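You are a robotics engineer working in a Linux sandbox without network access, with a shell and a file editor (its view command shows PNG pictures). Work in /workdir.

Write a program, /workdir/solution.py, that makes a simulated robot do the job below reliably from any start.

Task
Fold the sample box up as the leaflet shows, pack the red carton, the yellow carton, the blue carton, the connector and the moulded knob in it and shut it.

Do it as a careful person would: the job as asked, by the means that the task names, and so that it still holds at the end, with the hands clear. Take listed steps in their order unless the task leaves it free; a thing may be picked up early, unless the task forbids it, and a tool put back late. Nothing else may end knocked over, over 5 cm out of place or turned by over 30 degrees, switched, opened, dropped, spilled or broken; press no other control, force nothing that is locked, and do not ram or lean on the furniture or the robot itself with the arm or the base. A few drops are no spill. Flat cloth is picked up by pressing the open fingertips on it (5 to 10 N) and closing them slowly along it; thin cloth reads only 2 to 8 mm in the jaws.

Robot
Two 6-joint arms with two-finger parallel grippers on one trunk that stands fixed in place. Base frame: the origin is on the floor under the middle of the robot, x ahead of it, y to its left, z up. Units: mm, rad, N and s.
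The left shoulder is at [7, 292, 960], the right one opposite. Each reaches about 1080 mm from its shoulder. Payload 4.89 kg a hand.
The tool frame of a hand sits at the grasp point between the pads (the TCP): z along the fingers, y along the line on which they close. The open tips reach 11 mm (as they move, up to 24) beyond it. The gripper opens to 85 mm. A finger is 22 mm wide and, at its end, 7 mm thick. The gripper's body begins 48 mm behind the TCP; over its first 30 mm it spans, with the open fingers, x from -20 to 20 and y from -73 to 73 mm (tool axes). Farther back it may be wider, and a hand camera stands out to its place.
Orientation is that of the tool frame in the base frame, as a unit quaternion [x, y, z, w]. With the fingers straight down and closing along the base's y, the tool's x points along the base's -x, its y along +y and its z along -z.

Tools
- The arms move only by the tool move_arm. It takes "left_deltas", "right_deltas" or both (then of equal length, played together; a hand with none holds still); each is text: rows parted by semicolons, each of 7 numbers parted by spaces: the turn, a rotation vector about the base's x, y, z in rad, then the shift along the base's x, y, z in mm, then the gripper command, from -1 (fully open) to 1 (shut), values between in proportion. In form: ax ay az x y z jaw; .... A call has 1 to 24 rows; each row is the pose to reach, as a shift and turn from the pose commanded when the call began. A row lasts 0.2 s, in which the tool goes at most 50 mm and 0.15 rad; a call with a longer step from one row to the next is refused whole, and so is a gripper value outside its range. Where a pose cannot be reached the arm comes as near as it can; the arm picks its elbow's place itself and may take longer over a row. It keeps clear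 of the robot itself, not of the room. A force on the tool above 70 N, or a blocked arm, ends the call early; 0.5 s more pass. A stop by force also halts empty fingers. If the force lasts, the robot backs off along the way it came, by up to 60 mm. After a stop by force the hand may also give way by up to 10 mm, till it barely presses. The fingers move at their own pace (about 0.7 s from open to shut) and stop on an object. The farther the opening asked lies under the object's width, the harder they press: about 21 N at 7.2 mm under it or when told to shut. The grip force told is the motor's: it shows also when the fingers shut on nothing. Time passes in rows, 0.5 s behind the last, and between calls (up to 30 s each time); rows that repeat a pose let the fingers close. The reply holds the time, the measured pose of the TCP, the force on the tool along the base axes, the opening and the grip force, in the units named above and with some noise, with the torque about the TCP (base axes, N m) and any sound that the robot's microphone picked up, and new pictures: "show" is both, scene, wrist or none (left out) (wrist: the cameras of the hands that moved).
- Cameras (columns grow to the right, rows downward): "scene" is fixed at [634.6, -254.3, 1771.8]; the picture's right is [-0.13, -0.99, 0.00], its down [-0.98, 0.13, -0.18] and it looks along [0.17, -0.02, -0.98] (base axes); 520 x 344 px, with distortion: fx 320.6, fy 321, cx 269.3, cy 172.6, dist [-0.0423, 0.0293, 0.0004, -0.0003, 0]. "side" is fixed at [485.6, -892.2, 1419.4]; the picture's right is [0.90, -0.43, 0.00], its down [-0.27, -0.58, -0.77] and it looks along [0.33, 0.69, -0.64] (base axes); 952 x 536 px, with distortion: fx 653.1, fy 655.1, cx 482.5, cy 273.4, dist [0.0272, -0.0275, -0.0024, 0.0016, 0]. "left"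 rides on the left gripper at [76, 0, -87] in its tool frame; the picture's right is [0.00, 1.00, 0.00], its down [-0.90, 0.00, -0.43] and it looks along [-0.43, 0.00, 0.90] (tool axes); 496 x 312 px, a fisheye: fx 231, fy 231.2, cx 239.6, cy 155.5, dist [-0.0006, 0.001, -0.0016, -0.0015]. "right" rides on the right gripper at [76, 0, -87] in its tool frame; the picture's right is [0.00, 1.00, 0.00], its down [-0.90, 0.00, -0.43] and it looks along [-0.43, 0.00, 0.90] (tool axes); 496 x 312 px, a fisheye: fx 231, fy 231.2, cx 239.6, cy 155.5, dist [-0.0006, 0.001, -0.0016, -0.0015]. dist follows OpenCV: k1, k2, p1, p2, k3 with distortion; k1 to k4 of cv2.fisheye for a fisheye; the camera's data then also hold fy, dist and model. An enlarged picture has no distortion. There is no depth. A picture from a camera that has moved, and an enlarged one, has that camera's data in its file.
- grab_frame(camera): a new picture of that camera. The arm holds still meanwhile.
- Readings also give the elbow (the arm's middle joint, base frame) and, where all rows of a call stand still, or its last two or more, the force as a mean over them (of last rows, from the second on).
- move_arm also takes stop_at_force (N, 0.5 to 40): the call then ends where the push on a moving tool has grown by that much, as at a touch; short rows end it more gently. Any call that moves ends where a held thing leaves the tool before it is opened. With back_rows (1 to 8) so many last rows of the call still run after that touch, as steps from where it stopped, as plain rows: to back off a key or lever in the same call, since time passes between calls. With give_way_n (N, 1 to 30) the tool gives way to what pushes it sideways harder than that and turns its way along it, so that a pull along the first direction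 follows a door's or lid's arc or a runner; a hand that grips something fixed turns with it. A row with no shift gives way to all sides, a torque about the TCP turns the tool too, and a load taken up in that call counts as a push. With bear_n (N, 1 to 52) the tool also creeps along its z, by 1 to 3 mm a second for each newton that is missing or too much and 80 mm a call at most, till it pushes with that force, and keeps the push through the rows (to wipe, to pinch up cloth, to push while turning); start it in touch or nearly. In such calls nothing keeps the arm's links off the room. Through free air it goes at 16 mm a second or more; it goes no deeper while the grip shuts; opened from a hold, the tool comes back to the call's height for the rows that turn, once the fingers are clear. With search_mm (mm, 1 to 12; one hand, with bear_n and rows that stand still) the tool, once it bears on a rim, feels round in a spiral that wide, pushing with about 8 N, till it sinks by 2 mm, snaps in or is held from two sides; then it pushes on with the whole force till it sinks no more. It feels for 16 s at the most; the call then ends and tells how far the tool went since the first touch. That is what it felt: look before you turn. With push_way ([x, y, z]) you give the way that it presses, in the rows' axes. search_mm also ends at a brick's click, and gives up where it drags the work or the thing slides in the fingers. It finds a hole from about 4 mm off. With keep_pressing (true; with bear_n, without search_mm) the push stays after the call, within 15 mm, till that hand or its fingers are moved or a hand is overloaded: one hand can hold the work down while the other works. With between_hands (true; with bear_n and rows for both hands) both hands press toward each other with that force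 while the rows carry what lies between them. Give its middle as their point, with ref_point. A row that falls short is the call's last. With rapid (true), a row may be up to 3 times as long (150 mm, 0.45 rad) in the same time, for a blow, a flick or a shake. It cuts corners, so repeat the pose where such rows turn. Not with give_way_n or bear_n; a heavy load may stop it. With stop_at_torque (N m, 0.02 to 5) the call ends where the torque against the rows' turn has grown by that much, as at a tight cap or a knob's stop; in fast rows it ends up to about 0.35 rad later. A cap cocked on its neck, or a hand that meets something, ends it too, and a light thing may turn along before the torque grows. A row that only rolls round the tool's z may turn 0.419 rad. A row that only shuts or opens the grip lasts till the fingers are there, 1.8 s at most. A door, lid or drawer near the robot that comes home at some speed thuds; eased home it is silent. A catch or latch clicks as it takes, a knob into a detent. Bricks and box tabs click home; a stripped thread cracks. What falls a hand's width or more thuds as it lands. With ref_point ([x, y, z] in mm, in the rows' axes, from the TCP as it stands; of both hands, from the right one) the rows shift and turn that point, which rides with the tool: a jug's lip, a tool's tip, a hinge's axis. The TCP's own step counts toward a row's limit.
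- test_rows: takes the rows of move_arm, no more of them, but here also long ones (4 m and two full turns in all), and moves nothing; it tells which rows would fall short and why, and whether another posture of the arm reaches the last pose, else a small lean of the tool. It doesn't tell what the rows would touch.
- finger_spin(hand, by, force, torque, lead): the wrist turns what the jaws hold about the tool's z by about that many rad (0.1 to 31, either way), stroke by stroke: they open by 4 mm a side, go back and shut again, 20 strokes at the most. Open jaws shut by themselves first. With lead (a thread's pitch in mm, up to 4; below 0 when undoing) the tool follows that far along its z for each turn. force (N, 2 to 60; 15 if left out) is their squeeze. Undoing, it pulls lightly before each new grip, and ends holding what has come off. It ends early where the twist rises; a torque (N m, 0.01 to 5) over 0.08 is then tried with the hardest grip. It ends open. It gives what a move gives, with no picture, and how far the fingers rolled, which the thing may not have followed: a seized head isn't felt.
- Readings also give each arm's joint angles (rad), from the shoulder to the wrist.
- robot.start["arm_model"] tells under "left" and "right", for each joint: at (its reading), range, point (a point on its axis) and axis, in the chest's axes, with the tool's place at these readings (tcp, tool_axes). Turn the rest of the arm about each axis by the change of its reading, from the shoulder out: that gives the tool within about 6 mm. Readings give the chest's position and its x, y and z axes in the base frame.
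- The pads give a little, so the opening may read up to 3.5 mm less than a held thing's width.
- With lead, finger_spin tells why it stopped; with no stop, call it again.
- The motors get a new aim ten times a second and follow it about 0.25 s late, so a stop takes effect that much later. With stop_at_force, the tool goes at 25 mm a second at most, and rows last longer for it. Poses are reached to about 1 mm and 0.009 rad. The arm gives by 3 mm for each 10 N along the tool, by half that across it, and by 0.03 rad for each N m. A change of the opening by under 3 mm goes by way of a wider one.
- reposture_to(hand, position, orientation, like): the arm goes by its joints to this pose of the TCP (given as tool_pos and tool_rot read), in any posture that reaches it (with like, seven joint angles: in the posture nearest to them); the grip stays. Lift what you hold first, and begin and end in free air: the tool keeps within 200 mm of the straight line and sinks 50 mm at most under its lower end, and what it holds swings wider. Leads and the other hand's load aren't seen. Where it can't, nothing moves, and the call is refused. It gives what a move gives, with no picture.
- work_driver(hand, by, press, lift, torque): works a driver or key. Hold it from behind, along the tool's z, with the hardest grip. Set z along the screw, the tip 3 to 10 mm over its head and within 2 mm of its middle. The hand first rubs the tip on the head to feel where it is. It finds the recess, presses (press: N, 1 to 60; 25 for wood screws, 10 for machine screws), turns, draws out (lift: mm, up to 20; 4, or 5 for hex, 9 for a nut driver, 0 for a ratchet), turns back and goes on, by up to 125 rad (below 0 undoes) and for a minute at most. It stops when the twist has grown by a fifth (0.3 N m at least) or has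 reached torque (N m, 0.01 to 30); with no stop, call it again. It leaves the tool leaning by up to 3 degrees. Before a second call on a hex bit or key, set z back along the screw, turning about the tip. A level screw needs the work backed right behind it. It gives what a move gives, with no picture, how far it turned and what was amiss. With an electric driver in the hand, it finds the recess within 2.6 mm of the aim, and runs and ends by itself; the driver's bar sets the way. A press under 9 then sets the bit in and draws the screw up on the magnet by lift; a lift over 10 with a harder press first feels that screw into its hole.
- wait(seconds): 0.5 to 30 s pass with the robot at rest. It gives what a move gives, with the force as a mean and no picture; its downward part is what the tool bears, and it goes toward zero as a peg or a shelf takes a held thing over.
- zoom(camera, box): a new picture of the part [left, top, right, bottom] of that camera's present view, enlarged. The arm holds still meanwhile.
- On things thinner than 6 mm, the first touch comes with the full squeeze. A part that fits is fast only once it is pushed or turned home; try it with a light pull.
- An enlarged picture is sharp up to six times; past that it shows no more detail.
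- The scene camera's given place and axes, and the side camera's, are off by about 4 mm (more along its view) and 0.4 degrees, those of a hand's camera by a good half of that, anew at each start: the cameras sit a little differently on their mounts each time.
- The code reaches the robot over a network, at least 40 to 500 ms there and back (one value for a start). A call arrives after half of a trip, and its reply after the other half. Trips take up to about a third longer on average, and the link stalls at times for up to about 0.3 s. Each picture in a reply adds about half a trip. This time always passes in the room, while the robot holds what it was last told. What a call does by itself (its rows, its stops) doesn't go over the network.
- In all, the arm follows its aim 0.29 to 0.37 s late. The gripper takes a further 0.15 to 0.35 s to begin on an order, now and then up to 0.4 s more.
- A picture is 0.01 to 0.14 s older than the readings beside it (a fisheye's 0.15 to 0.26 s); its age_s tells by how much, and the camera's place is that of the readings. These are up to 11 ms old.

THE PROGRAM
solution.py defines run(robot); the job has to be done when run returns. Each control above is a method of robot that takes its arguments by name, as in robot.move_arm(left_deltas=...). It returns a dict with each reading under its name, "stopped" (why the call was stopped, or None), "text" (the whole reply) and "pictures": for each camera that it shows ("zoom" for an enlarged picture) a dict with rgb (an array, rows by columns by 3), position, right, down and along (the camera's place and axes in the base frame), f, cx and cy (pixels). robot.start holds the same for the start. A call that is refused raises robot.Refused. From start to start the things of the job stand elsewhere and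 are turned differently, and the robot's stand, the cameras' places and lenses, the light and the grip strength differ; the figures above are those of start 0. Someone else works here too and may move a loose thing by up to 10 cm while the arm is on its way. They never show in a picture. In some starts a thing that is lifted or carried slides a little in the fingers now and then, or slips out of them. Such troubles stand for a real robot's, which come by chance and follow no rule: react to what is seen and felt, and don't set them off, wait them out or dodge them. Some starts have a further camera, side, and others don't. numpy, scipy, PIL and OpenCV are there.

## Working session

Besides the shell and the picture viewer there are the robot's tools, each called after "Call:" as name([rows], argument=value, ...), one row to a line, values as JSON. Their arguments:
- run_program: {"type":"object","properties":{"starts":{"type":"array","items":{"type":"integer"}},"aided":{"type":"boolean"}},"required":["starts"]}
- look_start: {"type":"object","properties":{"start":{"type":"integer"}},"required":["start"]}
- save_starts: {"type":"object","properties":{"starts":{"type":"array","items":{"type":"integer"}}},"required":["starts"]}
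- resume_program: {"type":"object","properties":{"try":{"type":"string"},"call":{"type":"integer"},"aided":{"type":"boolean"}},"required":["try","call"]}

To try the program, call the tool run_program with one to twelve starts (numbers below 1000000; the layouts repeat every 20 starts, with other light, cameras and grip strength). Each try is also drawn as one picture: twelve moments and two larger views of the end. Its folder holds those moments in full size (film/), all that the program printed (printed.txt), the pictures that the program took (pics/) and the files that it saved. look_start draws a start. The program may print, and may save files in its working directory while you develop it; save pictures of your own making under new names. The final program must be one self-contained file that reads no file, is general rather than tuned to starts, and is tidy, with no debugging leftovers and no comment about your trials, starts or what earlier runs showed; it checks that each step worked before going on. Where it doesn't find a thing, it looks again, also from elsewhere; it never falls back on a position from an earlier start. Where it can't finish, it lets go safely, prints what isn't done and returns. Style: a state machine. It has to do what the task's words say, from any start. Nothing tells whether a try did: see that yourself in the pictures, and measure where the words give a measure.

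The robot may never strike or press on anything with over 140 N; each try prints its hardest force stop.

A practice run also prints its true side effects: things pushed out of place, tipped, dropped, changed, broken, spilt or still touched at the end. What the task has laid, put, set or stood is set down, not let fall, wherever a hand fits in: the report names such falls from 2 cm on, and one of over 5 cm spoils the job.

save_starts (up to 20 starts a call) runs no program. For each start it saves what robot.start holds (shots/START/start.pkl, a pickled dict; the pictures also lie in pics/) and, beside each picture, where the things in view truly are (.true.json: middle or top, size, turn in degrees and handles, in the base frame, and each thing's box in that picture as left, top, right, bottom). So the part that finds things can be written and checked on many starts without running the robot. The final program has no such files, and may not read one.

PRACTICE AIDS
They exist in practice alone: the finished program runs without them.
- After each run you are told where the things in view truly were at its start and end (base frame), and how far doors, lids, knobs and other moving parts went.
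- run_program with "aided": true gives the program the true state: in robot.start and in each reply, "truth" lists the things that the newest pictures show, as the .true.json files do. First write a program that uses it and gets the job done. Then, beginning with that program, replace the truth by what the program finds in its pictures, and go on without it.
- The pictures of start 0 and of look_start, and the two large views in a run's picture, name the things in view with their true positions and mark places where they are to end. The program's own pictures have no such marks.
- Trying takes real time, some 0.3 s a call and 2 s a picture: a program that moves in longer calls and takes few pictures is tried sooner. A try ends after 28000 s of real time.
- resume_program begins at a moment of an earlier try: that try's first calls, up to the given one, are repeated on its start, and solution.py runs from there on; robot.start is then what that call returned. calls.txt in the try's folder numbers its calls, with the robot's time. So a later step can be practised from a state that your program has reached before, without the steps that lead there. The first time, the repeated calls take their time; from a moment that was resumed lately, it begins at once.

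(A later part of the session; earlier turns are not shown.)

Call:
run_program(starts=[600,601,602,603,604,605,606,607,608,609,610,612], aided=true)

```text
start 600: the program ran to its end; ended at 904 s after 314 calls; force stops 0; side effects: red carton was let fall 5 cm into its place; blue carton was let fall 5 cm into its place; moulded knob was let fall 3 cm into its place; picture: runs/059_start600/film.png
truly, at the start (base frame, mm): sample box middle [735.0, -280.0, 741.0], turned -48.0 degrees; red carton middle [841.0, -471.0, 748.0], turned -70.0 degrees; sample box inside top [736.0, -279.0, 743.0], turned -48.0 degrees; yellow carton middle [671.0, -488.0, 748.0], turned -176.0 degrees; blue carton middle [935.0, -546.0, 748.0], turned 10.0 degrees; connector middle [775.0, 39.0, 748.0], turned 12.0 degrees; moulded knob middle [749.0, -26.0, 748.0], turned -133.0 degrees; sample box inner wall middle [637.0, -369.0, 741.0], turned to 0.0 degrees (shut 90.0, open 0.0); sample box wall top middle [654.0, -353.0, 741.0], turned to -0.0 degrees (shut 90.0, open 0.0); sample box front wall middle [672.0, -337.0, 741.0], turned to -0.0 degrees (shut 90.0, open 0.0); sample box left front ear middle [599.0, -259.0, 741.0], turned to -0.0 degrees (shut 90.0, open 0.0); sample box right front ear middle [743.0, -418.0, 741.0], turned to -0.0 degrees (shut 90.0, open 0.0); sample box left back ear middle [726.0, -145.0, 741.0], turned to 0.0 degrees (shut 90.0, open 0.0); sample box left side middle [663.0, -201.0, 741.0], turned to 0.0 degrees (shut 90.0, open 0.0); sample box left lid wing middle [794.0, -96.0, 741.0], turned to 0.0 degrees (shut 90.0, open 0.0)
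truly, at the end (base frame, mm): sample box middle [676.0, -199.0, 741.0], turned 89.0 degrees; red carton middle [658.0, -151.0, 751.0], turned 89.0 degrees; sample box inside top [674.0, -199.0, 743.0], turned 89.0 degrees; yellow carton middle [657.0, -204.0, 751.0], turned -91.0 degrees; blue carton middle [655.0, -252.0, 751.0], turned 88.0 degrees; connector middle [700.0, -172.0, 752.0], turned -91.0 degrees; moulded knob middle [723.0, -152.0, 759.0], turned -91.0 degrees; sample box right front ear middle [738.0, -139.0, 762.0], turned to 89.5 degrees (shut 90.0, open 0.0); sample box wall top middle [737.0, -200.0, 783.0], turned to 86.8 degrees (shut 90.0, open 0.0); sample box inner wall middle [733.0, -200.0, 763.0], turned to 92.2 degrees (shut 90.0, open 0.0); sample box front wall middle [740.0, -200.0, 762.0], turned to 89.3 degrees (shut 90.0, open 0.0); sample box right side middle [678.0, -112.0, 762.0], turned to 89.0 degrees (shut 90.0, open 0.0); sample box right back ear middle [617.0, -134.0, 762.0], turned to 92.4 degrees (shut 90.0, open 0.0); sample box left front ear middle [736.0, -261.0, 762.0], turned to 89.5 degrees (shut 90.0, open 0.0); sample box back wall middle [596.0, -197.0, 754.0], turned to 38.1 degrees (shut 90.0, open 0.0); sample box left side middle [674.0, -286.0, 762.0], turned to 89.0 degrees (shut 90.0, open 0.0)
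truly, parts that move: sample box inner wall turns from 90 (shut) to 0 (open) degrees: 0 at the start, 0 to 109.7 on the way, 92.2 at the end; sample box wall top turns from 90 (shut) to 0 (open) degrees: -0 at the start, -0 to 90.2 on the way, 86.8 at the end; sample box front wall turns from 90 (shut) to 0 (open) degrees: -0 at the start, -1.2 to 91.4 on the way, 89.3 at the end; sample box left front ear turns from 90 (shut) to 0 (open) degrees: -0 at the start, -3.8 to 140.1 on the way, 89.5 at the end; sample box right front ear turns from 90 (shut) to 0 (open) degrees: -0 at the start, -12.8 to 139.8 on the way, 89.5 at the end; sample box left back ear turns from 90 (shut) to 0 (open) degrees: 0 at the start, -5.9 to 158.7 on the way, 91.9 at the end; sample box left side turns from 90 (shut) to 0 (open) degrees: 0 at the start, -0.1 to 137.1 on the way, 89 at the end; sample box left lid wing turns from 90 (shut) to 0 (open) degrees: 0 at the start, 0 to 158.1 on the way, 91.7 at the end
Trouble in packing the things: injected drop
Trouble in packing the things: injected drop
Trouble in packing the things: injected drop
Trouble in packing the things: injected drop
Trouble in packing the things: injected drop
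Trouble in packing the things: the moulded knob has moved
Trouble in packing the things: the moulded knob has moved
Trouble in packing the things: the moulded knob has moved
Trouble in packing the things: the moulded knob has moved
Trouble in packing the things: the moulded knob has moved
Trouble in packing the things: the moulded knob has moved
Trouble in packing the things: the moulded knob has moved
Trouble in packing the things: the moulded knob has moved
Trouble in packing the things: the moulded knob has moved

start 601: the program ran to its end; ended at 902 s after 297 calls; force stops 0; side effects: yellow carton was let fall 5 cm into its place; picture: runs/059_start601/film.png
truly, at the start (base frame, mm): sample box middle [752.0, -161.0, 741.0], turned -74.0 degrees; red carton middle [791.0, -348.0, 748.0], turned -130.0 degrees; sample box inside top [754.0, -160.0, 743.0], turned -74.0 degrees; yellow carton middle [705.0, -369.0, 748.0], turned -92.0 degrees; blue carton middle [871.0, -476.0, 748.0], turned -33.0 degrees; connector middle [639.0, 0.0, 748.0], turned -76.0 degrees; moulded knob middle [836.0, 57.0, 748.0], turned 107.0 degrees; sample box left front ear middle [639.0, -82.0, 741.0], turned to -0.0 degrees (shut 90.0, open 0.0); sample box left side middle [722.0, -58.0, 741.0], turned to 0.0 degrees (shut 90.0, open 0.0); sample box left back ear middle [803.0, -35.0, 741.0], turned to 0.0 degrees (shut 90.0, open 0.0); sample box front wall middle [671.0, -184.0, 741.0], turned to -0.0 degrees (shut 90.0, open 0.0); sample box wall top middle [648.0, -191.0, 741.0], turned to -0.0 degrees (shut 90.0, open 0.0); sample box inner wall middle [625.0, -197.0, 741.0], turned to 0.0 degrees (shut 90.0, open 0.0); sample box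 left lid wing middle [885.0, -21.0, 741.0], turned to 0.0 degrees (shut 90.0, open 0.0); sample box back wall middle [834.0, -137.0, 741.0], turned to -0.0 degrees (shut 90.0, open 0.0); sample box right front ear middle [699.0, -287.0, 741.0], turned to -0.0 degrees (shut 90.0, open 0.0)
truly, at the end (base frame, mm): sample box middle [760.0, -170.0, 741.0], turned 90.0 degrees; red carton middle [744.0, -122.0, 751.0], turned -89.0 degrees; sample box inside top [758.0, -170.0, 743.0], turned 90.0 degrees; yellow carton middle [741.0, -169.0, 751.0], turned -90.0 degrees; blue carton middle [742.0, -221.0, 751.0], turned 90.0 degrees; connector middle [784.0, -141.0, 751.0], turned -90.0 degrees; moulded knob middle [785.0, -210.0, 751.0], turned 3.0 degrees; sample box left back ear middle [699.0, -233.0, 762.0], turned to 89.3 degrees (shut 90.0, open 0.0); sample box back wall middle [695.0, -170.0, 762.0], turned to 87.0 degrees (shut 90.0, open 0.0); sample box left lid wing middle [755.0, -252.0, 766.0], turned to 90.5 degrees (shut 90.0, open 0.0); sample box left side middle [760.0, -257.0, 762.0], turned to 89.6 degrees (shut 90.0, open 0.0); sample box lid middle [753.0, -170.0, 781.0], turned to 94.5 degrees (shut 90.0, open 0.0); sample box right back ear middle [699.0, -107.0, 762.0], turned to 89.3 degrees (shut 90.0, open 0.0)
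truly, parts that move: sample box left front ear turns from 90 (shut) to 0 (open) degrees: -0 at the start, -3.8 to 139.4 on the way, 89.5 at the end; sample box left side turns from 90 (shut) to 0 (open) degrees: 0 at the start, -0.1 to 136.2 on the way, 89.6 at the end; sample box left back ear turns from 90 (shut) to 0 (open) degrees: 0 at the start, -3.8 to 162.5 on the way, 89.3 at the end; sample box front wall turns from 90 (shut) to 0 (open) degrees: -0 at the start, -0.1 to 90.7 on the way, 89.3 at the end; sample box wall top turns from 90 (shut) to 0 (open) degrees: -0 at the start, -0 to 91.6 on the way, 91.6 at the end; sample box inner wall turns from 90 (shut) to 0 (open) degrees: 0 at the start, 0 to 109.8 on the way, 89 at the end; sample box left lid wing turns from 90 (shut) to 0 (open) degrees: 0 at the start, 0 to 156.2 on the way, 90.5 at the end; sample box back wall turns from 90 (shut) to 0 (open) degrees: -0 at the start, -0.2 to 90.7 on the way, 87 at the end
Trouble in packing the things: injected drop
Trouble in packing the things: injected drop
Trouble in packing the things: injected drop
Trouble in packing the things: injected drop
Trouble in packing the things: injected drop
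The box is folded, packed and shut.

start 602: the program ran to its end; ended at 912 s after 292 calls; force stops 0; side effects: sb box on the floor; sb blue on the floor; picture: runs/059_start602/film.png
truly, at the start (base frame, mm): sample box middle [653.0, 363.0, 741.0], turned -25.0 degrees; red carton middle [876.0, 150.0, 748.0], turned -112.0 degrees; sample box inside top [654.0, 365.0, 743.0], turned -25.0 degrees; yellow carton middle [916.0, 305.0, 748.0], turned -161.0 degrees; blue carton middle [835.0, 339.0, 748.0], turned 31.0 degrees; connector middle [505.0, 520.0, 748.0], turned -82.0 degrees; moulded knob middle [565.0, 613.0, 748.0], turned 91.0 degrees; sample box inner wall middle [598.0, 243.0, 741.0], turned to -0.0 degrees (shut 90.0, open 0.0); sample box left side middle [556.0, 409.0, 741.0], turned to 0.0 degrees (shut 90.0, open 0.0); sample box left front ear middle [520.0, 330.0, 741.0], turned to -0.0 degrees (shut 90.0, open 0.0); sample box wall top middle [608.0, 265.0, 741.0], turned to -0.0 degrees (shut 90.0, open 0.0); sample box left back ear middle [592.0, 485.0, 741.0], turned to 0.0 degrees (shut 90.0, open 0.0); sample box right front ear middle [714.0, 240.0, 741.0], turned to -0.0 degrees (shut 90.0, open 0.0); sample box front wall middle [618.0, 286.0, 741.0], turned to -0.0 degrees (shut 90.0, open 0.0); sample box left lid wing middle [636.0, 556.0, 741.0], turned to 0.0 degrees (shut 90.0, open 0.0); sample box back wall middle [689.0, 440.0, 741.0], turned to -0.0 degrees (shut 90.0, open 0.0)
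truly, at the end (base frame, mm): sample box middle [648.0, 344.0, 33.0], turned 105.0 degrees; red carton middle [499.0, 308.0, 18.0], turned -88.0 degrees; sample box inside top [645.0, 343.0, 34.0], turned 105.0 degrees; yellow carton middle [474.0, 241.0, 12.0], turned -75.0 degrees; blue carton middle [386.0, 121.0, 8.0], turned 43.0 degrees; connector middle [505.0, 520.0, 748.0], turned -82.0 degrees; moulded knob middle [565.0, 613.0, 748.0], turned 91.0 degrees
truly, parts that move: sample box inner wall turns from 90 (shut) to 0 (open) degrees: -0 at the start, -0 to 109.2 on the way, 88.1 at the end; sample box left side turns from 90 (shut) to 0 (open) degrees: 0 at the start, -0.1 to 138.2 on the way, 89.3 at the end; sample box left front ear turns from 90 (shut) to 0 (open) degrees: -0 at the start, -8.2 to 141.2 on the way, 89.5 at the end; sample box wall top turns from 90 (shut) to 0 (open) degrees: -0 at the start, -0 to 91.9 on the way, 90.9 at the end; sample box left back ear turns from 90 (shut) to 0 (open) degrees: 0 at the start, -8.1 to 161.6 on the way, 88.7 at the end; sample box right front ear turns from 90 (shut) to 0 (open) degrees: -0 at the start, -6.4 to 138.5 on the way, 89.5 at the end; sample box front wall turns from 90 (shut) to 0 (open) degrees: -0 at the start, -0 to 90.8 on the way, 89.3 at the end; sample box left lid wing turns from 90 (shut) to 0 (open) degrees: 0 at the start, 0 to 156.5 on the way, 90.4 at the end
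Trouble in packing the things: injected drop
Trouble in packing the things: injected drop
Trouble in packing the things: injected drop
Trouble in packing the things: a finger has met something at the blue carton
Trouble in packing the things: a finger has met something at the blue carton
Trouble in packing the things: a finger has met something at the blue carton
Trouble in packing the things: the box is not to be seen
Trouble in packing the things: the box is not to be seen
Trouble in packing the things: the box is not to be seen
Trouble in packing the things: the box is not to be seen
Trouble in packing the things: the box is not to be seen
Trouble in packing the things: the box is not to be seen
Trouble in packing the things: the box is not to be seen
Trouble in packing the things: the box is not to be seen

start 603: the program ran to its end; ended at 1037 s after 372 calls; force stops 0; side effects: moulded knob was let fall 3 cm into its place; picture: runs/059_start603/film.png
truly, at the start (base frame, mm): sample box middle [717.0, -214.0, 741.0], turned -106.0 degrees; red carton middle [642.0, -416.0, 748.0], turned -159.0 degrees; sample box inside top [719.0, -215.0, 743.0], turned -106.0 degrees; yellow carton middle [781.0, -428.0, 748.0], turned 6.0 degrees; blue carton middle [956.0, -425.0, 748.0], turned -113.0 degrees; connector middle [716.0, 45.0, 748.0], turned -91.0 degrees; moulded knob middle [855.0, 23.0, 748.0], turned -172.0 degrees; sample box left front ear middle [663.0, -88.0, 741.0], turned to -0.0 degrees (shut 90.0, open 0.0); sample box left side middle [746.0, -111.0, 741.0], turned to 0.0 degrees (shut 90.0, open 0.0); sample box right front ear middle [605.0, -294.0, 741.0], turned to -0.0 degrees (shut 90.0, open 0.0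); sample box inner wall middle [590.0, -179.0, 741.0], turned to -0.0 degrees (shut 90.0, open 0.0); sample box wall top middle [613.0, -185.0, 741.0], turned to -0.0 degrees (shut 90.0, open 0.0); sample box front wall middle [636.0, -191.0, 741.0], turned to -0.0 degrees (shut 90.0, open 0.0); sample box right side middle [689.0, -318.0, 741.0], turned to 0.0 degrees (shut 90.0, open 0.0); sample box left back ear middle [827.0, -134.0, 741.0], turned to 0.0 degrees (shut 90.0, open 0.0); sample box right back ear middle [770.0, -340.0, 741.0], turned to 0.0 degrees (shut 90.0, open 0.0)
truly, at the end (base frame, mm): sample box middle [767.0, -170.0, 741.0], turned 90.0 degrees; red carton middle [744.0, -122.0, 751.0], turned -91.0 degrees; sample box inside top [765.0, -170.0, 743.0], turned 90.0 degrees; yellow carton middle [803.0, -230.0, 758.0], turned 55.0 degrees; blue carton middle [748.0, -220.0, 751.0], turned -89.0 degrees; connector middle [793.0, -142.0, 751.0], turned -88.0 degrees; moulded knob middle [791.0, -205.0, 751.0], turned 172.0 degrees; sample box left lid wing middle [763.0, -253.0, 780.0], turned to 86.7 degrees (shut 90.0, open 0.0); sample box left side middle [767.0, -257.0, 762.0], turned to 88.6 degrees (shut 90.0, open 0.0); sample box left front ear middle [828.0, -232.0, 763.0], turned to 89.5 degrees (shut 90.0, open 0.0); sample box lid flap middle [818.0, -170.0, 790.0], turned to 90.6 degrees (shut 90.0, open 0.0); sample box lid middle [758.0, -170.0, 794.0], turned to 83.0 degrees (shut 90.0, open 0.0); sample box left back ear middle [706.0, -234.0, 762.0], turned to 89.1 degrees (shut 90.0, open 0.0); sample box wall top middle [828.0, -170.0, 783.0], turned to 84.2 degrees (shut 90.0, open 0.0); sample box inner wall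 middle [824.0, -170.0, 763.0], turned to 94.8 degrees (shut 90.0, open 0.0); sample box front wall middle [831.0, -170.0, 762.0], turned to 89.2 degrees (shut 90.0, open 0.0)
truly, parts that move: sample box left front ear turns from 90 (shut) to 0 (open) degrees: -0 at the start, -4.3 to 142.8 on the way, 89.5 at the end; sample box left side turns from 90 (shut) to 0 (open) degrees: 0 at the start, -0.2 to 136.4 on the way, 88.6 at the end; sample box right front ear turns from 90 (shut) to 0 (open) degrees: -0 at the start, -12.9 to 138.5 on the way, 89.5 at the end; sample box inner wall turns from 90 (shut) to 0 (open) degrees: -0 at the start, -0.2 to 107.8 on the way, 94.8 at the end; sample box wall top turns from 90 (shut) to 0 (open) degrees: -0 at the start, -0.4 to 90.6 on the way, 84.2 at the end; sample box front wall turns from 90 (shut) to 0 (open) degrees: -0 at the start, -0.7 to 91.6 on the way, 89.2 at the end; sample box right side turns from 90 (shut) to 0 (open) degrees: 0 at the start, 0 to 140.5 on the way, 89 at the end; sample box left back ear turns from 90 (shut) to 0 (open) degrees: 0 at the start, -4.2 to 161.2 on the way, 89.1 at the end
Trouble in packing the things: injected drop
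Trouble in packing the things: injected drop
Trouble in packing the things: a finger has met something at the yellow carton
Trouble in packing the things: a finger has met something at the yellow carton
Trouble in packing the things: a finger has met something at the yellow carton
Trouble in packing the things: a finger has met something at the yellow carton
Trouble in packing the things: injected drop
Trouble in packing the things: the connector has moved
Trouble in packing the things: injected drop
Trouble in packing the things: injected drop
Not done: shutting the lid, pressing the front wall down.

start 604: the program ran to its end; ended at 938 s after 305 calls; force stops 0; side effects: sb box on the floor; sb red on the floor; sb yellow on the floor; sb blue on the floor; sb blue was dropped, not set down; blue carton was let fall 92 cm into its place; picture: runs/059_start604/film.png
truly, at the start (base frame, mm): sample box middle [773.0, -259.0, 741.0], turned -107.0 degrees; red carton middle [696.0, -574.0, 748.0], turned -166.0 degrees; sample box inside top [774.0, -260.0, 743.0], turned -107.0 degrees; yellow carton middle [949.0, -558.0, 748.0], turned 15.0 degrees; blue carton middle [838.0, -489.0, 748.0], turned 67.0 degrees; connector middle [886.0, -7.0, 748.0], turned -174.0 degrees; moulded knob middle [679.0, -46.0, 748.0], turned 88.0 degrees; black thumb nut middle [812.0, 214.0, 754.0], turned -180.0 degrees; spacer sleeve middle [863.0, 164.0, 756.0], turned -90.0 degrees; sample box left front ear middle [722.0, -131.0, 741.0], turned to -0.0 degrees (shut 90.0, open 0.0); spacer sleeve middle [863.0, 218.0, 756.0], turned -90.0 degrees; black thumb nut middle [812.0, 276.0, 754.0], turned -180.0 degrees; short brush strip middle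 [920.0, 190.0, 779.0], turned -90.0 degrees; sample box left side middle [805.0, -157.0, 741.0], turned to 0.0 degrees (shut 90.0, open 0.0); spacer sleeve middle [863.0, 272.0, 756.0], turned -90.0 degrees; brush board middle [895.0, 245.0, 746.0], turned -90.0 degrees
truly, at the end (base frame, mm): sample box middle [677.0, -486.0, 1.0], turned 123.0 degrees; red carton middle [484.0, -443.0, 8.0], turned -138.0 degrees; sample box inside top [675.0, -486.0, 3.0], turned 123.0 degrees; yellow carton middle [389.0, -503.0, 8.0], turned 58.0 degrees; blue carton middle [211.0, -161.0, 8.0], turned -128.0 degrees; connector middle [886.0, -7.0, 748.0], turned -174.0 degrees; moulded knob middle [679.0, -46.0, 748.0], turned 88.0 degrees
truly, parts that move: sample box left front ear turns from 90 (shut) to 0 (open) degrees: -0 at the start, -7.9 to 142.9 on the way, 89.5 at the end; sample box left side turns from 90 (shut) to 0 (open) degrees: 0 at the start, -0.2 to 138.1 on the way, 88.6 at the end; sample box right front ear turns from 90 (shut) to 0 (open) degrees: -0 at the start, -4.9 to 138.3 on the way, 89.5 at the end; sample box right side turns from 90 (shut) to 0 (open) degrees: 0 at the start, -0.1 to 136.7 on the way, 88.9 at the end; sample box inner wall turns from 90 (shut) to 0 (open) degrees: 0 at the start, 0 to 123.1 on the way, 95.3 at the end; sample box front wall turns from 90 (shut) to 0 (open) degrees: -0 at the start, -1.1 to 91.7 on the way, 89.3 at the end; sample box back wall turns from 90 (shut) to 0 (open) degrees: -0 at the start, -0.2 to 81.9 on the way, 36.6 at the end; sample box wall top turns from 90 (shut) to 0 (open) degrees: -0 at the start, -0 to 89.6 on the way, 83.7 at the end
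Trouble in packing the things: injected drop
Trouble in packing the things: injected drop
Trouble in packing the things: the blue carton has moved
Trouble in packing the things: injected drop
Trouble in packing the things: the red carton is not in the jaws
Trouble in packing the things: the box is not to be seen
Trouble in packing the things: the box is not to be seen
Trouble in packing the things: the box is not to be seen
Trouble in packing the things: the box is not to be seen
Trouble in packing the things: the box is not to be seen
Trouble in packing the things: the box is not to be seen
Trouble in packing the things: the box is not to be seen
Trouble in packing the things: the box is not to be seen
Trouble in packing the things: the box is not to be seen

start 605: the program ran to its end; ended at 957 s after 352 calls; force stops 0; side effects: sb red is still touched; picture: runs/059_start605/film.png
truly, at the start (base frame, mm): sample box middle [744.0, -167.0, 741.0], turned -65.0 degrees; red carton middle [838.0, -485.0, 748.0], turned 11.0 degrees; sample box inside top [746.0, -166.0, 743.0], turned -65.0 degrees; yellow carton middle [968.0, -483.0, 748.0], turned -162.0 degrees; blue carton middle [689.0, -434.0, 748.0], turned -20.0 degrees; connector middle [722.0, 81.0, 748.0], turned 4.0 degrees; moulded knob middle [682.0, 30.0, 748.0], turned -99.0 degrees; sample box left front ear middle [621.0, -106.0, 741.0], turned to -0.0 degrees (shut 90.0, open 0.0); sample box left side middle [700.0, -69.0, 741.0], turned to 0.0 degrees (shut 90.0, open 0.0); sample box right front ear middle [710.0, -300.0, 741.0], turned to -0.0 degrees (shut 90.0, open 0.0); sample box inner wall middle [624.0, -222.0, 741.0], turned to 0.0 degrees (shut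 90.0, open 0.0); sample box left back ear middle [776.0, -35.0, 741.0], turned to 0.0 degrees (shut 90.0, open 0.0); sample box wall top middle [646.0, -212.0, 741.0], turned to -0.0 degrees (shut 90.0, open 0.0); sample box front wall middle [667.0, -202.0, 741.0], turned to -0.0 degrees (shut 90.0, open 0.0); sample box left lid wing middle [855.0, -9.0, 741.0], turned to 0.0 degrees (shut 90.0, open 0.0); sample box right side middle [789.0, -264.0, 741.0], turned to 0.0 degrees (shut 90.0, open 0.0)
truly, at the end (base frame, mm): sample box middle [628.0, -160.0, 741.0], turned 89.0 degrees; red carton middle [610.0, -103.0, 751.0], turned 84.0 degrees; sample box inside top [626.0, -160.0, 743.0], turned 89.0 degrees; yellow carton middle [610.0, -165.0, 751.0], turned -92.0 degrees; blue carton middle [603.0, -208.0, 758.0], turned -91.0 degrees; connector middle [658.0, -112.0, 751.0], turned 73.0 degrees; moulded knob middle [636.0, -133.0, 765.0], turned -98.0 degrees; sample box inner wall middle [685.0, -160.0, 762.0], turned to 85.9 degrees (shut 90.0, open 0.0); sample box wall top middle [689.0, -160.0, 782.0], turned to 93.1 degrees (shut 90.0, open 0.0); sample box right front ear middle [689.0, -100.0, 762.0], turned to 89.5 degrees (shut 90.0, open 0.0); sample box right side middle [628.0, -73.0, 762.0], turned to 89.7 degrees (shut 90.0, open 0.0); sample box front wall middle [692.0, -160.0, 762.0], turned to 89.3 degrees (shut 90.0, open 0.0); sample box right back ear middle [568.0, -96.0, 762.0], turned to 90.1 degrees (shut 90.0, open 0.0); sample box back wall middle [547.0, -159.0, 754.0], turned to 37.3 degrees (shut 90.0, open 0.0); sample box left front ear middle [688.0, -221.0, 762.0], turned to 89.5 degrees (shut 90.0, open 0.0); sample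 box left side middle [627.0, -246.0, 762.0], turned to 89.7 degrees (shut 90.0, open 0.0)
truly, parts that move: sample box left front ear turns from 90 (shut) to 0 (open) degrees: -0 at the start, -3.1 to 140.1 on the way, 89.5 at the end; sample box left side turns from 90 (shut) to 0 (open) degrees: 0 at the start, 0 to 136.4 on the way, 89.7 at the end; sample box right front ear turns from 90 (shut) to 0 (open) degrees: -0 at the start, -9.4 to 140.1 on the way, 89.5 at the end; sample box inner wall turns from 90 (shut) to 0 (open) degrees: 0 at the start, 0 to 114.4 on the way, 85.9 at the end; sample box left back ear turns from 90 (shut) to 0 (open) degrees: 0 at the start, -4.2 to 160.4 on the way, 93.3 at the end; sample box wall top turns from 90 (shut) to 0 (open) degrees: -0 at the start, -0.2 to 93.8 on the way, 93.1 at the end; sample box front wall turns from 90 (shut) to 0 (open) degrees: -0 at the start, -0.8 to 91.5 on the way, 89.3 at the end; sample box left lid wing turns from 90 (shut) to 0 (open) degrees: 0 at the start, 0 to 159.5 on the way, 92.4 at the end
Trouble in packing the things: injected drop
Trouble in packing the things: injected drop
Trouble in packing the things: injected drop
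Trouble in packing the things: a finger has met something at the red carton
Trouble in packing the things: injected drop
Trouble in packing the things: stopped in row 15 (right hand): the held thing left the tool; the commanded pose is now the measured one
Trouble in packing the things: a finger has met something at the connector
Trouble in packing the things: a finger has met something at the connector
Trouble in packing the things: a finger has met something at the connector
Trouble in packing the things: the moulded knob has moved
Trouble in packing the things: injected drop
Trouble in packing the things: the moulded knob has moved
Trouble in packing the things: a finger has met something at the moulded knob
Trouble in packing the things: a finger has met something at the moulded knob

start 606: the program ran to its end; ended at 929 s after 334 calls; force stops 0; side effects: blue carton was let fall 4 cm into its place; connector was let fall 3 cm into its place; picture: runs/059_start606/film.png
truly, at the start (base frame, mm): sample box middle [764.0, -194.0, 741.0], turned -113.0 degrees; red carton middle [712.0, -459.0, 748.0], turned 6.0 degrees; sample box inside top [766.0, -195.0, 743.0], turned -113.0 degrees; yellow carton middle [814.0, -401.0, 748.0], turned -164.0 degrees; blue carton middle [951.0, -470.0, 748.0], turned -27.0 degrees; connector middle [730.0, 29.0, 748.0], turned 31.0 degrees; moulded knob middle [851.0, 14.0, 748.0], turned -86.0 degrees; sample box inner wall middle [642.0, -142.0, 741.0], turned to 0.0 degrees (shut 90.0, open 0.0); sample box left front ear middle [727.0, -62.0, 741.0], turned to -0.0 degrees (shut 90.0, open 0.0); sample box wall top middle [664.0, -152.0, 741.0], turned to -0.0 degrees (shut 90.0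, open 0.0); sample box front wall middle [686.0, -161.0, 741.0], turned to -0.0 degrees (shut 90.0, open 0.0); sample box right front ear middle [643.0, -259.0, 741.0], turned to -0.0 degrees (shut 90.0, open 0.0); sample box left side middle [806.0, -96.0, 741.0], turned to 0.0 degrees (shut 90.0, open 0.0); sample box right side middle [722.0, -293.0, 741.0], turned to 0.0 degrees (shut 90.0, open 0.0); sample box right back ear middle [799.0, -326.0, 741.0], turned to 0.0 degrees (shut 90.0, open 0.0)
truly, at the end (base frame, mm): sample box middle [761.0, -171.0, 741.0], turned 90.0 degrees; red carton middle [742.0, -122.0, 751.0], turned 90.0 degrees; sample box inside top [760.0, -171.0, 743.0], turned 90.0 degrees; yellow carton middle [742.0, -174.0, 751.0], turned -89.0 degrees; blue carton middle [740.0, -227.0, 751.0], turned 90.0 degrees; connector middle [787.0, -135.0, 751.0], turned 87.0 degrees; moulded knob middle [786.0, -210.0, 751.0], turned 158.0 degrees; sample box left back ear middle [700.0, -234.0, 762.0], turned to 89.3 degrees (shut 90.0, open 0.0); sample box left lid wing middle [756.0, -252.0, 766.0], turned to 93.8 degrees (shut 90.0, open 0.0); sample box left side middle [761.0, -258.0, 762.0], turned to 89.5 degrees (shut 90.0, open 0.0); sample box back wall middle [696.0, -171.0, 762.0], turned to 87.0 degrees (shut 90.0, open 0.0)
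truly, parts that move: sample box inner wall turns from 90 (shut) to 0 (open) degrees: 0 at the start, 0 to 111.7 on the way, 89.3 at the end; sample box left front ear turns from 90 (shut) to 0 (open) degrees: -0 at the start, -3.8 to 138.7 on the way, 89.5 at the end; sample box wall top turns from 90 (shut) to 0 (open) degrees: -0 at the start, -0.1 to 91.3 on the way, 91.3 at the end; sample box front wall turns from 90 (shut) to 0 (open) degrees: -0 at the start, -0.3 to 91.5 on the way, 89.3 at the end; sample box right front ear turns from 90 (shut) to 0 (open) degrees: -0 at the start, -7.9 to 140.5 on the way, 89.5 at the end; sample box left side turns from 90 (shut) to 0 (open) degrees: 0 at the start, -0.2 to 136.2 on the way, 89.5 at the end; sample box right side turns from 90 (shut) to 0 (open) degrees: 0 at the start, -0.1 to 138.1 on the way, 89.5 at the end; sample box right back ear turns from 90 (shut) to 0 (open) degrees: 0 at the start, -7.9 to 158.6 on the way, 89.3 at the end
Trouble in packing the things: injected drop
Trouble in packing the things: injected drop
Trouble in packing the things: injected drop
Trouble in packing the things: injected drop
Trouble in packing the things: a finger has met something at the connector
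Trouble in packing the things: injected drop
The box is folded, packed and shut.

start 607: the program ran to its end; ended at 1047 s after 373 calls; force stops 0; side effects: sb box on the floor; sb yellow on the floor; sb strip on the floor; picture: runs/059_start607/film.png
truly, at the start (base frame, mm): sample box middle [756.0, -293.0, 741.0], turned -61.0 degrees; red carton middle [835.0, -491.0, 748.0], turned -43.0 degrees; sample box inside top [758.0, -292.0, 743.0], turned -61.0 degrees; yellow carton middle [653.0, -489.0, 748.0], turned -42.0 degrees; blue carton middle [896.0, -422.0, 748.0], turned 158.0 degrees; connector middle [829.0, 10.0, 748.0], turned 12.0 degrees; moulded knob middle [869.0, -42.0, 748.0], turned 153.0 degrees; sample box inner wall middle [641.0, -357.0, 741.0], turned to 0.0 degrees (shut 90.0, open 0.0); sample box wall top middle [661.0, -345.0, 741.0], turned to -0.0 degrees (shut 90.0, open 0.0); sample box front wall middle [682.0, -334.0, 741.0], turned to -0.0 degrees (shut 90.0, open 0.0); sample box right front ear middle [733.0, -428.0, 741.0], turned to -0.0 degrees (shut 90.0, open 0.0); sample box left side middle [705.0, -199.0, 741.0], turned to 0.0 degrees (shut 90.0, open 0.0); sample box left back ear middle [778.0, -158.0, 741.0], turned to 0.0 degrees (shut 90.0, open 0.0); sample box left front ear middle [629.0, -241.0, 741.0], turned to -0.0 degrees (shut 90.0, open 0.0); black thumb nut middle [812.0, 314.0, 754.0], turned -180.0 degrees; spacer sleeve middle [863.0, 264.0, 756.0], turned -90.0 degrees
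truly, at the end (base frame, mm): sample box middle [658.0, -227.0, 31.0], turned 57.0 degrees; red carton middle [486.0, -132.0, 12.0], turned -121.0 degrees; sample box inside top [656.0, -225.0, 31.0], turned 57.0 degrees; yellow carton middle [393.0, -171.0, 15.0], turned -13.0 degrees; blue carton middle [470.0, -161.0, 23.0], turned 64.0 degrees; connector middle [33.0, -128.0, 8.0], turned -14.0 degrees; moulded knob middle [869.0, -42.0, 748.0], turned 153.0 degrees
truly, parts that move: sample box inner wall turns from 90 (shut) to 0 (open) degrees: 0 at the start, 0 to 124.4 on the way, 103.3 at the end; sample box wall top turns from 90 (shut) to 0 (open) degrees: -0 at the start, -0 to 89.6 on the way, 75.4 at the end; sample box front wall turns from 90 (shut) to 0 (open) degrees: -0 at the start, -0.1 to 91.6 on the way, 89.5 at the end; sample box right front ear turns from 90 (shut) to 0 (open) degrees: -0 at the start, -9.4 to 136.1 on the way, 89.5 at the end; sample box left side turns from 90 (shut) to 0 (open) degrees: 0 at the start, -0.2 to 137 on the way, 88.9 at the end; sample box left back ear turns from 90 (shut) to 0 (open) degrees: 0 at the start, -5.5 to 161.8 on the way, 93.3 at the end; sample box left front ear turns from 90 (shut) to 0 (open) degrees: -0 at the start, -5.5 to 141.5 on the way, 89.5 at the end; sample box back wall turns from 90 (shut) to 0 (open) degrees: -0 at the start, -0.2 to 81.7 on the way, 32.7 at the end
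Trouble in packing the things: injected drop
Trouble in packing the things: injected drop
Trouble in packing the things: injected drop
Trouble in packing the things: injected drop
Trouble in packing the things: a finger has met something at the connector
Trouble in packing the things: the connector is not in the jaws
Trouble in packing the things: the connector is not in the jaws
Trouble in packing the things: the connector is not in the jaws
Trouble in packing the things: the connector is not in the jaws
Trouble in packing the things: the connector is not in the jaws
Trouble in packing the things: the connector is not in the jaws
Trouble in packing the things: the connector is not in the jaws
Trouble in packing the things: the connector is not in the jaws
Trouble in packing the things: the box is not to be seen

start 608: the program ran to its end; ended at 967 s after 350 calls; force stops 0; side effects: blue carton was let fall 4 cm into its place; moulded knob was let fall 3 cm into its place; picture: runs/059_start608/film.png
truly, at the start (base frame, mm): sample box middle [744.0, -184.0, 741.0], turned -94.0 degrees; red carton middle [942.0, -517.0, 748.0], turned -93.0 degrees; sample box inside top [745.0, -184.0, 743.0], turned -94.0 degrees; yellow carton middle [650.0, -349.0, 748.0], turned -66.0 degrees; blue carton middle [853.0, -366.0, 748.0], turned -17.0 degrees; connector middle [943.0, -33.0, 748.0], turned 5.0 degrees; moulded knob middle [761.0, 34.0, 748.0], turned 83.0 degrees; sample box left front ear middle [665.0, -71.0, 741.0], turned to -0.0 degrees (shut 90.0, open 0.0); sample box left side middle [752.0, -77.0, 741.0], turned to 0.0 degrees (shut 90.0, open 0.0); sample box left back ear middle [835.0, -84.0, 741.0], turned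 to 0.0 degrees (shut 90.0, open 0.0); sample box front wall middle [659.0, -178.0, 741.0], turned to -0.0 degrees (shut 90.0, open 0.0); sample box wall top middle [635.0, -176.0, 741.0], turned to -0.0 degrees (shut 90.0, open 0.0); sample box inner wall middle [612.0, -174.0, 741.0], turned to 0.0 degrees (shut 90.0, open 0.0); sample box right front ear middle [650.0, -284.0, 741.0], turned to -0.0 degrees (shut 90.0, open 0.0); sample box right side middle [736.0, -291.0, 741.0], turned to 0.0 degrees (shut 90.0, open 0.0); sample box back wall middle [828.0, -190.0, 741.0], turned to -0.0 degrees (shut 90.0, open 0.0)
truly, at the end (base frame, mm): sample box middle [755.0, -172.0, 741.0], turned 90.0 degrees; red carton middle [727.0, -121.0, 751.0], turned 90.0 degrees; sample box inside top [754.0, -172.0, 743.0], turned 90.0 degrees; yellow carton middle [727.0, -172.0, 758.0], turned -91.0 degrees; blue carton middle [731.0, -223.0, 751.0], turned 85.0 degrees; connector middle [772.0, -143.0, 751.0], turned 92.0 degrees; moulded knob middle [778.0, -199.0, 751.0], turned 57.0 degrees; sample box lid flap middle [654.0, -172.0, 889.0], turned to 96.2 degrees (shut 90.0, open 0.0); sample box wall top middle [817.0, -172.0, 783.0], turned to 85.4 degrees (shut 90.0, open 0.0); sample box inner wall middle [813.0, -172.0, 763.0], turned to 93.6 degrees (shut 90.0, open 0.0); sample box front wall middle [820.0, -172.0, 762.0], turned to 89.3 degrees (shut 90.0, open 0.0); sample box lid middle [651.0, -172.0, 830.0], turned to 29.2 degrees (shut 90.0, open 0.0); sample box right lid wing middle [665.0, -90.0, 836.0], turned to 91.7 degrees (shut 90.0, open 0.0); sample box left lid wing middle [664.0, -258.0, 835.0], turned to 71.2 degrees (shut 90.0, open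 0.0); sample box left front ear middle [816.0, -233.0, 762.0], turned to 89.5 degrees (shut 90.0, open 0.0); sample box right front ear middle [816.0, -111.0, 762.0], turned to 89.5 degrees (shut 90.0, open 0.0)
truly, parts that move: sample box left front ear turns from 90 (shut) to 0 (open) degrees: -0 at the start, -2.3 to 138.5 on the way, 89.5 at the end; sample box left side turns from 90 (shut) to 0 (open) degrees: 0 at the start, -0.2 to 135.5 on the way, 88.9 at the end; sample box left back ear turns from 90 (shut) to 0 (open) degrees: 0 at the start, -2.3 to 160.9 on the way, 93.6 at the end; sample box front wall turns from 90 (shut) to 0 (open) degrees: -0 at the start, -0.3 to 91.5 on the way, 89.3 at the end; sample box wall top turns from 90 (shut) to 0 (open) degrees: -0 at the start, -0 to 89.8 on the way, 85.4 at the end; sample box inner wall turns from 90 (shut) to 0 (open) degrees: 0 at the start, 0 to 121.9 on the way, 93.6 at the end; sample box right front ear turns from 90 (shut) to 0 (open) degrees: -0 at the start, -11.6 to 137.8 on the way, 89.5 at the end; sample box right side turns from 90 (shut) to 0 (open) degrees: 0 at the start, 0 to 140 on the way, 89 at the end
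Trouble in packing the things: injected drop
Trouble in packing the things: injected drop
Trouble in packing the things: injected drop
Trouble in packing the things: a finger has met something at the blue carton
Trouble in packing the things: injected drop
Trouble in packing the things: injected drop
Trouble in packing the things: a finger has met something at the moulded knob
Trouble in packing the things: a finger has met something at the moulded knob
Trouble in packing the things: a finger has met something at the moulded knob
Trouble in shutting the lid: the box seems to have moved
Not done: shutting the lid, pressing the front wall down.

start 609: the program ran to its end; ended at 867 s after 323 calls; force stops 0; side effects: none; picture: runs/059_start609/film.png
truly, at the start (base frame, mm): sample box middle [809.0, -278.0, 741.0], turned -86.0 degrees; red carton middle [885.0, -552.0, 748.0], turned -89.0 degrees; sample box inside top [811.0, -278.0, 743.0], turned -86.0 degrees; yellow carton middle [793.0, -528.0, 748.0], turned 176.0 degrees; blue carton middle [865.0, -454.0, 748.0], turned 109.0 degrees; connector middle [1034.0, -114.0, 748.0], turned 61.0 degrees; moulded knob middle [836.0, 54.0, 748.0], turned -164.0 degrees; sample box right front ear middle [731.0, -391.0, 741.0], turned to -0.0 degrees (shut 90.0, open 0.0); sample box left front ear middle [715.0, -178.0, 741.0], turned to -0.0 degrees (shut 90.0, open 0.0); sample box inner wall middle [677.0, -288.0, 741.0], turned to 0.0 degrees (shut 90.0, open 0.0); sample box wall top middle [701.0, -287.0, 741.0], turned to -0.0 degrees (shut 90.0, open 0.0); sample box front wall middle [724.0, -285.0, 741.0], turned to -0.0 degrees (shut 90.0, open 0.0); sample box left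 side middle [801.0, -171.0, 741.0], turned to 0.0 degrees (shut 90.0, open 0.0); sample box right side middle [817.0, -385.0, 741.0], turned to 0.0 degrees (shut 90.0, open 0.0); sample box left back ear middle [885.0, -165.0, 741.0], turned to 0.0 degrees (shut 90.0, open 0.0); sample box right back ear middle [901.0, -379.0, 741.0], turned to 0.0 degrees (shut 90.0, open 0.0)
truly, at the end (base frame, mm): sample box middle [758.0, -170.0, 741.0], turned 89.0 degrees; red carton middle [739.0, -120.0, 751.0], turned 89.0 degrees; sample box inside top [756.0, -170.0, 743.0], turned 89.0 degrees; yellow carton middle [739.0, -167.0, 751.0], turned -90.0 degrees; blue carton middle [740.0, -221.0, 751.0], turned -90.0 degrees; connector middle [783.0, -142.0, 751.0], turned 90.0 degrees; moulded knob middle [783.0, -210.0, 751.0], turned -135.0 degrees; sample box left back ear middle [696.0, -232.0, 762.0], turned to 89.6 degrees (shut 90.0, open 0.0); sample box left lid wing middle [752.0, -252.0, 765.0], turned to 88.3 degrees (shut 90.0, open 0.0); sample box left side middle [757.0, -256.0, 762.0], turned to 89.6 degrees (shut 90.0, open 0.0); sample box back wall middle [693.0, -169.0, 762.0], turned to 87.1 degrees (shut 90.0, open 0.0); sample box lid middle [751.0, -170.0, 780.0], turned to 95.5 degrees (shut 90.0, open 0.0)
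truly, parts that move: sample box right front ear turns from 90 (shut) to 0 (open) degrees: -0 at the start, -6 to 139.7 on the way, 89.5 at the end; sample box left front ear turns from 90 (shut) to 0 (open) degrees: -0 at the start, -4.5 to 140.4 on the way, 89.5 at the end; sample box inner wall turns from 90 (shut) to 0 (open) degrees: 0 at the start, 0 to 123.6 on the way, 91.1 at the end; sample box wall top turns from 90 (shut) to 0 (open) degrees: -0 at the start, -0 to 89.6 on the way, 89.6 at the end; sample box front wall turns from 90 (shut) to 0 (open) degrees: -0 at the start, -0.4 to 91.7 on the way, 89.3 at the end; sample box left side turns from 90 (shut) to 0 (open) degrees: 0 at the start, -0.2 to 136.5 on the way, 89.6 at the end; sample box right side turns from 90 (shut) to 0 (open) degrees: 0 at the start, 0 to 137.2 on the way, 89.6 at the end; sample box left back ear turns from 90 (shut) to 0 (open) degrees: 0 at the start, -4.5 to 158.9 on the way, 89.6 at the end
Trouble in packing the things: injected drop
Trouble in packing the things: injected drop
Trouble in packing the things: injected drop
Trouble in packing the things: injected drop
Trouble in packing the things: the connector has moved
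Trouble in packing the things: injected drop
The box is folded, packed and shut.

start 610: the program ran to its end; ended at 904 s after 316 calls; force stops 0; side effects: yellow carton was let fall 5 cm into its place; moulded knob was let fall 5 cm into its place; picture: runs/059_start610/film.png
truly, at the start (base frame, mm): sample box middle [816.0, -285.0, 741.0], turned -72.0 degrees; red carton middle [767.0, -501.0, 748.0], turned -78.0 degrees; sample box inside top [818.0, -285.0, 743.0], turned -72.0 degrees; yellow carton middle [926.0, -453.0, 748.0], turned -95.0 degrees; blue carton middle [1041.0, -446.0, 748.0], turned 142.0 degrees; connector middle [771.0, -110.0, 748.0], turned 84.0 degrees; moulded knob middle [901.0, 16.0, 748.0], turned -141.0 degrees; sample box inner wall middle [691.0, -326.0, 741.0], turned to 0.0 degrees (shut 90.0, open 0.0); sample box wall top middle [713.0, -319.0, 741.0], turned to -0.0 degrees (shut 90.0, open 0.0); sample box front wall middle [736.0, -312.0, 741.0], turned to -0.0 degrees (shut 90.0, open 0.0); sample box right front ear middle [767.0, -414.0, 741.0], turned to -0.0 degrees (shut 90.0, open 0.0); sample box left front ear middle [701.0, -210.0, 741.0], turned to -0.0 degrees (shut 90.0, open 0.0); sample box right side middle [849.0, -387.0, 741.0], turned to 0.0 degrees (shut 90.0, open 0.0)
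truly, at the end (base frame, mm): sample box middle [758.0, -170.0, 741.0], turned 90.0 degrees; red carton middle [737.0, -119.0, 751.0], turned 88.0 degrees; sample box inside top [757.0, -170.0, 743.0], turned 90.0 degrees; yellow carton middle [738.0, -172.0, 751.0], turned -90.0 degrees; blue carton middle [737.0, -219.0, 751.0], turned 90.0 degrees; connector middle [780.0, -142.0, 751.0], turned -91.0 degrees; moulded knob middle [780.0, -210.0, 751.0], turned -172.0 degrees; sample box left back ear middle [697.0, -233.0, 762.0], turned to 89.3 degrees (shut 90.0, open 0.0); sample box left lid wing middle [753.0, -252.0, 765.0], turned to 89.8 degrees (shut 90.0, open 0.0); sample box left side middle [758.0, -257.0, 762.0], turned to 89.5 degrees (shut 90.0, open 0.0); sample box back wall middle [693.0, -170.0, 762.0], turned to 87.0 degrees (shut 90.0, open 0.0); sample box lid middle [751.0, -170.0, 781.0], turned to 94.7 degrees (shut 90.0, open 0.0)
truly, parts that move: sample box inner wall turns from 90 (shut) to 0 (open) degrees: 0 at the start, 0 to 122.3 on the way, 91.5 at the end; sample box wall top turns from 90 (shut) to 0 (open) degrees: -0 at the start, -0 to 89.4 on the way, 89.1 at the end; sample box front wall turns from 90 (shut) to 0 (open) degrees: -0 at the start, -0.1 to 91.6 on the way, 89.4 at the end; sample box right front ear turns from 90 (shut) to 0 (open) degrees: -0 at the start, -9.9 to 137.5 on the way, 89.5 at the end; sample box left front ear turns from 90 (shut) to 0 (open) degrees: -0 at the start, -4.9 to 139.1 on the way, 89.5 at the end; sample box right side turns from 90 (shut) to 0 (open) degrees: 0 at the start, 0 to 139 on the way, 89.5 at the end; sample box back wall turns from 90 (shut) to 0 (open) degrees: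 -0 at the start, -0.2 to 90.7 on the way, 87 at the end; sample box left side turns from 90 (shut) to 0 (open) degrees: 0 at the start, -0.2 to 136.7 on the way, 89.5 at the end
Trouble in packing the things: injected drop
Trouble in packing the things: injected drop
Trouble in packing the things: injected drop
Trouble in packing the things: injected drop
Trouble in packing the things: injected drop
The box is folded, packed and shut.

start 612: the program ran to its end; ended at 752 s after 271 calls; force stops 0; side effects: sb box roll is still touched; red carton was let fall 4 cm into its place; picture: runs/059_start612/film.png
truly, at the start (base frame, mm): sample box middle [787.0, -258.0, 741.0], turned -101.0 degrees; red carton middle [832.0, -524.0, 748.0], turned -10.0 degrees; sample box inside top [789.0, -258.0, 743.0], turned -101.0 degrees; yellow carton middle [920.0, -451.0, 748.0], turned -162.0 degrees; blue carton middle [738.0, -463.0, 748.0], turned 61.0 degrees; connector middle [775.0, 19.0, 748.0], turned 135.0 degrees; moulded knob middle [896.0, -25.0, 748.0], turned -145.0 degrees; sample box left front ear middle [723.0, -136.0, 741.0], turned to -0.0 degrees (shut 90.0, open 0.0); sample box right front ear middle [682.0, -346.0, 741.0], turned to -0.0 degrees (shut 90.0, open 0.0); sample box inner wall middle [658.0, -233.0, 741.0], turned to 0.0 degrees (shut 90.0, open 0.0); sample box wall top middle [681.0, -237.0, 741.0], turned to -0.0 degrees (shut 90.0, open 0.0); sample box front wall middle [704.0, -242.0, 741.0], turned to -0.0 degrees (shut 90.0, open 0.0); sample box right side middle [767.0, -363.0, 741.0], turned to 0.0 degrees (shut 90.0, open 0.0); sample box left side middle [808.0, -153.0, 741.0], turned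 to 0.0 degrees (shut 90.0, open 0.0); black thumb nut middle [812.0, 264.0, 754.0], turned -180.0 degrees; spacer sleeve middle [863.0, 214.0, 756.0], turned -90.0 degrees
truly, at the end (base frame, mm): sample box middle [672.0, -187.0, 742.0], turned 92.0 degrees; red carton middle [717.0, -249.0, 764.0], turned -64.0 degrees; sample box inside top [671.0, -187.0, 743.0], turned 92.0 degrees; yellow carton middle [920.0, -451.0, 748.0], turned -162.0 degrees; blue carton middle [738.0, -463.0, 748.0], turned 61.0 degrees; connector middle [775.0, 19.0, 748.0], turned 135.0 degrees; moulded knob middle [896.0, -25.0, 748.0], turned -145.0 degrees; sample box left front ear middle [736.0, -246.0, 762.0], turned to 89.5 degrees (shut 90.0, open 0.0); sample box left side middle [676.0, -274.0, 762.0], turned to 88.9 degrees (shut 90.0, open 0.0); sample box wall top middle [733.0, -185.0, 783.0], turned to 82.4 degrees (shut 90.0, open 0.0); sample box inner wall middle [730.0, -185.0, 763.0], turned to 96.5 degrees (shut 90.0, open 0.0); sample box front wall middle [737.0, -185.0, 762.0], turned to 89.3 degrees (shut 90.0, open 0.0); sample box left back ear middle [615.0, -253.0, 762.0], turned to 92.7 degrees (shut 90.0, open 0.0); sample box right front ear middle [731.0, -124.0, 762.0], turned to 89.5 degrees (shut 90.0, open 0.0); sample box back wall middle [592.0, -190.0, 754.0], turned to 36.5 degrees (shut 90.0, open 0.0); sample box right side middle [669.0, -101.0, 762.0], turned to 88.9 degrees (shut 90.0, open 0.0)
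truly, parts that move: sample box left front ear turns from 90 (shut) to 0 (open) degrees: -0 at the start, -8 to 141.6 on the way, 89.5 at the end; sample box right front ear turns from 90 (shut) to 0 (open) degrees: -0 at the start, -6.6 to 139 on the way, 89.5 at the end; sample box inner wall turns from 90 (shut) to 0 (open) degrees: 0 at the start, 0 to 122.3 on the way, 96.5 at the end; sample box wall top turns from 90 (shut) to 0 (open) degrees: -0 at the start, -0.2 to 89.2 on the way, 82.4 at the end; sample box front wall turns from 90 (shut) to 0 (open) degrees: -0 at the start, -1.7 to 91.8 on the way, 89.3 at the end; sample box right side turns from 90 (shut) to 0 (open) degrees: 0 at the start, -0.1 to 137.5 on the way, 88.9 at the end; sample box left side turns from 90 (shut) to 0 (open) degrees: 0 at the start, -0.2 to 138.1 on the way, 88.9 at the end; sample box back wall turns from 90 (shut) to 0 (open) degrees: -0 at the start, -0.2 to 83.8 on the way, 36.5 at the end
Trouble in packing the things: injected drop
Trouble in packing the things: a finger has met something at the red carton
Trouble in packing the things: a finger has met something at the red carton
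Trouble in packing the things: a finger has met something at the red carton
Trouble in packing the things: a finger has met something at the red carton
Trouble in packing the things: a finger has met something at the red carton
Trouble in packing the things: a finger has met something at the red carton
Trouble in packing the things: a finger has met something at the red carton
Trouble in packing the things: a finger has met something at the red carton
Trouble in packing the things: a finger has met something at the red carton
Trouble in packing the things: a finger has met something at the red carton
Trouble in packing the things: a finger has met something at the red carton
Trouble in packing the things: a finger has met something at the red carton
Trouble in packing the things: a finger has met something at the red carton
```

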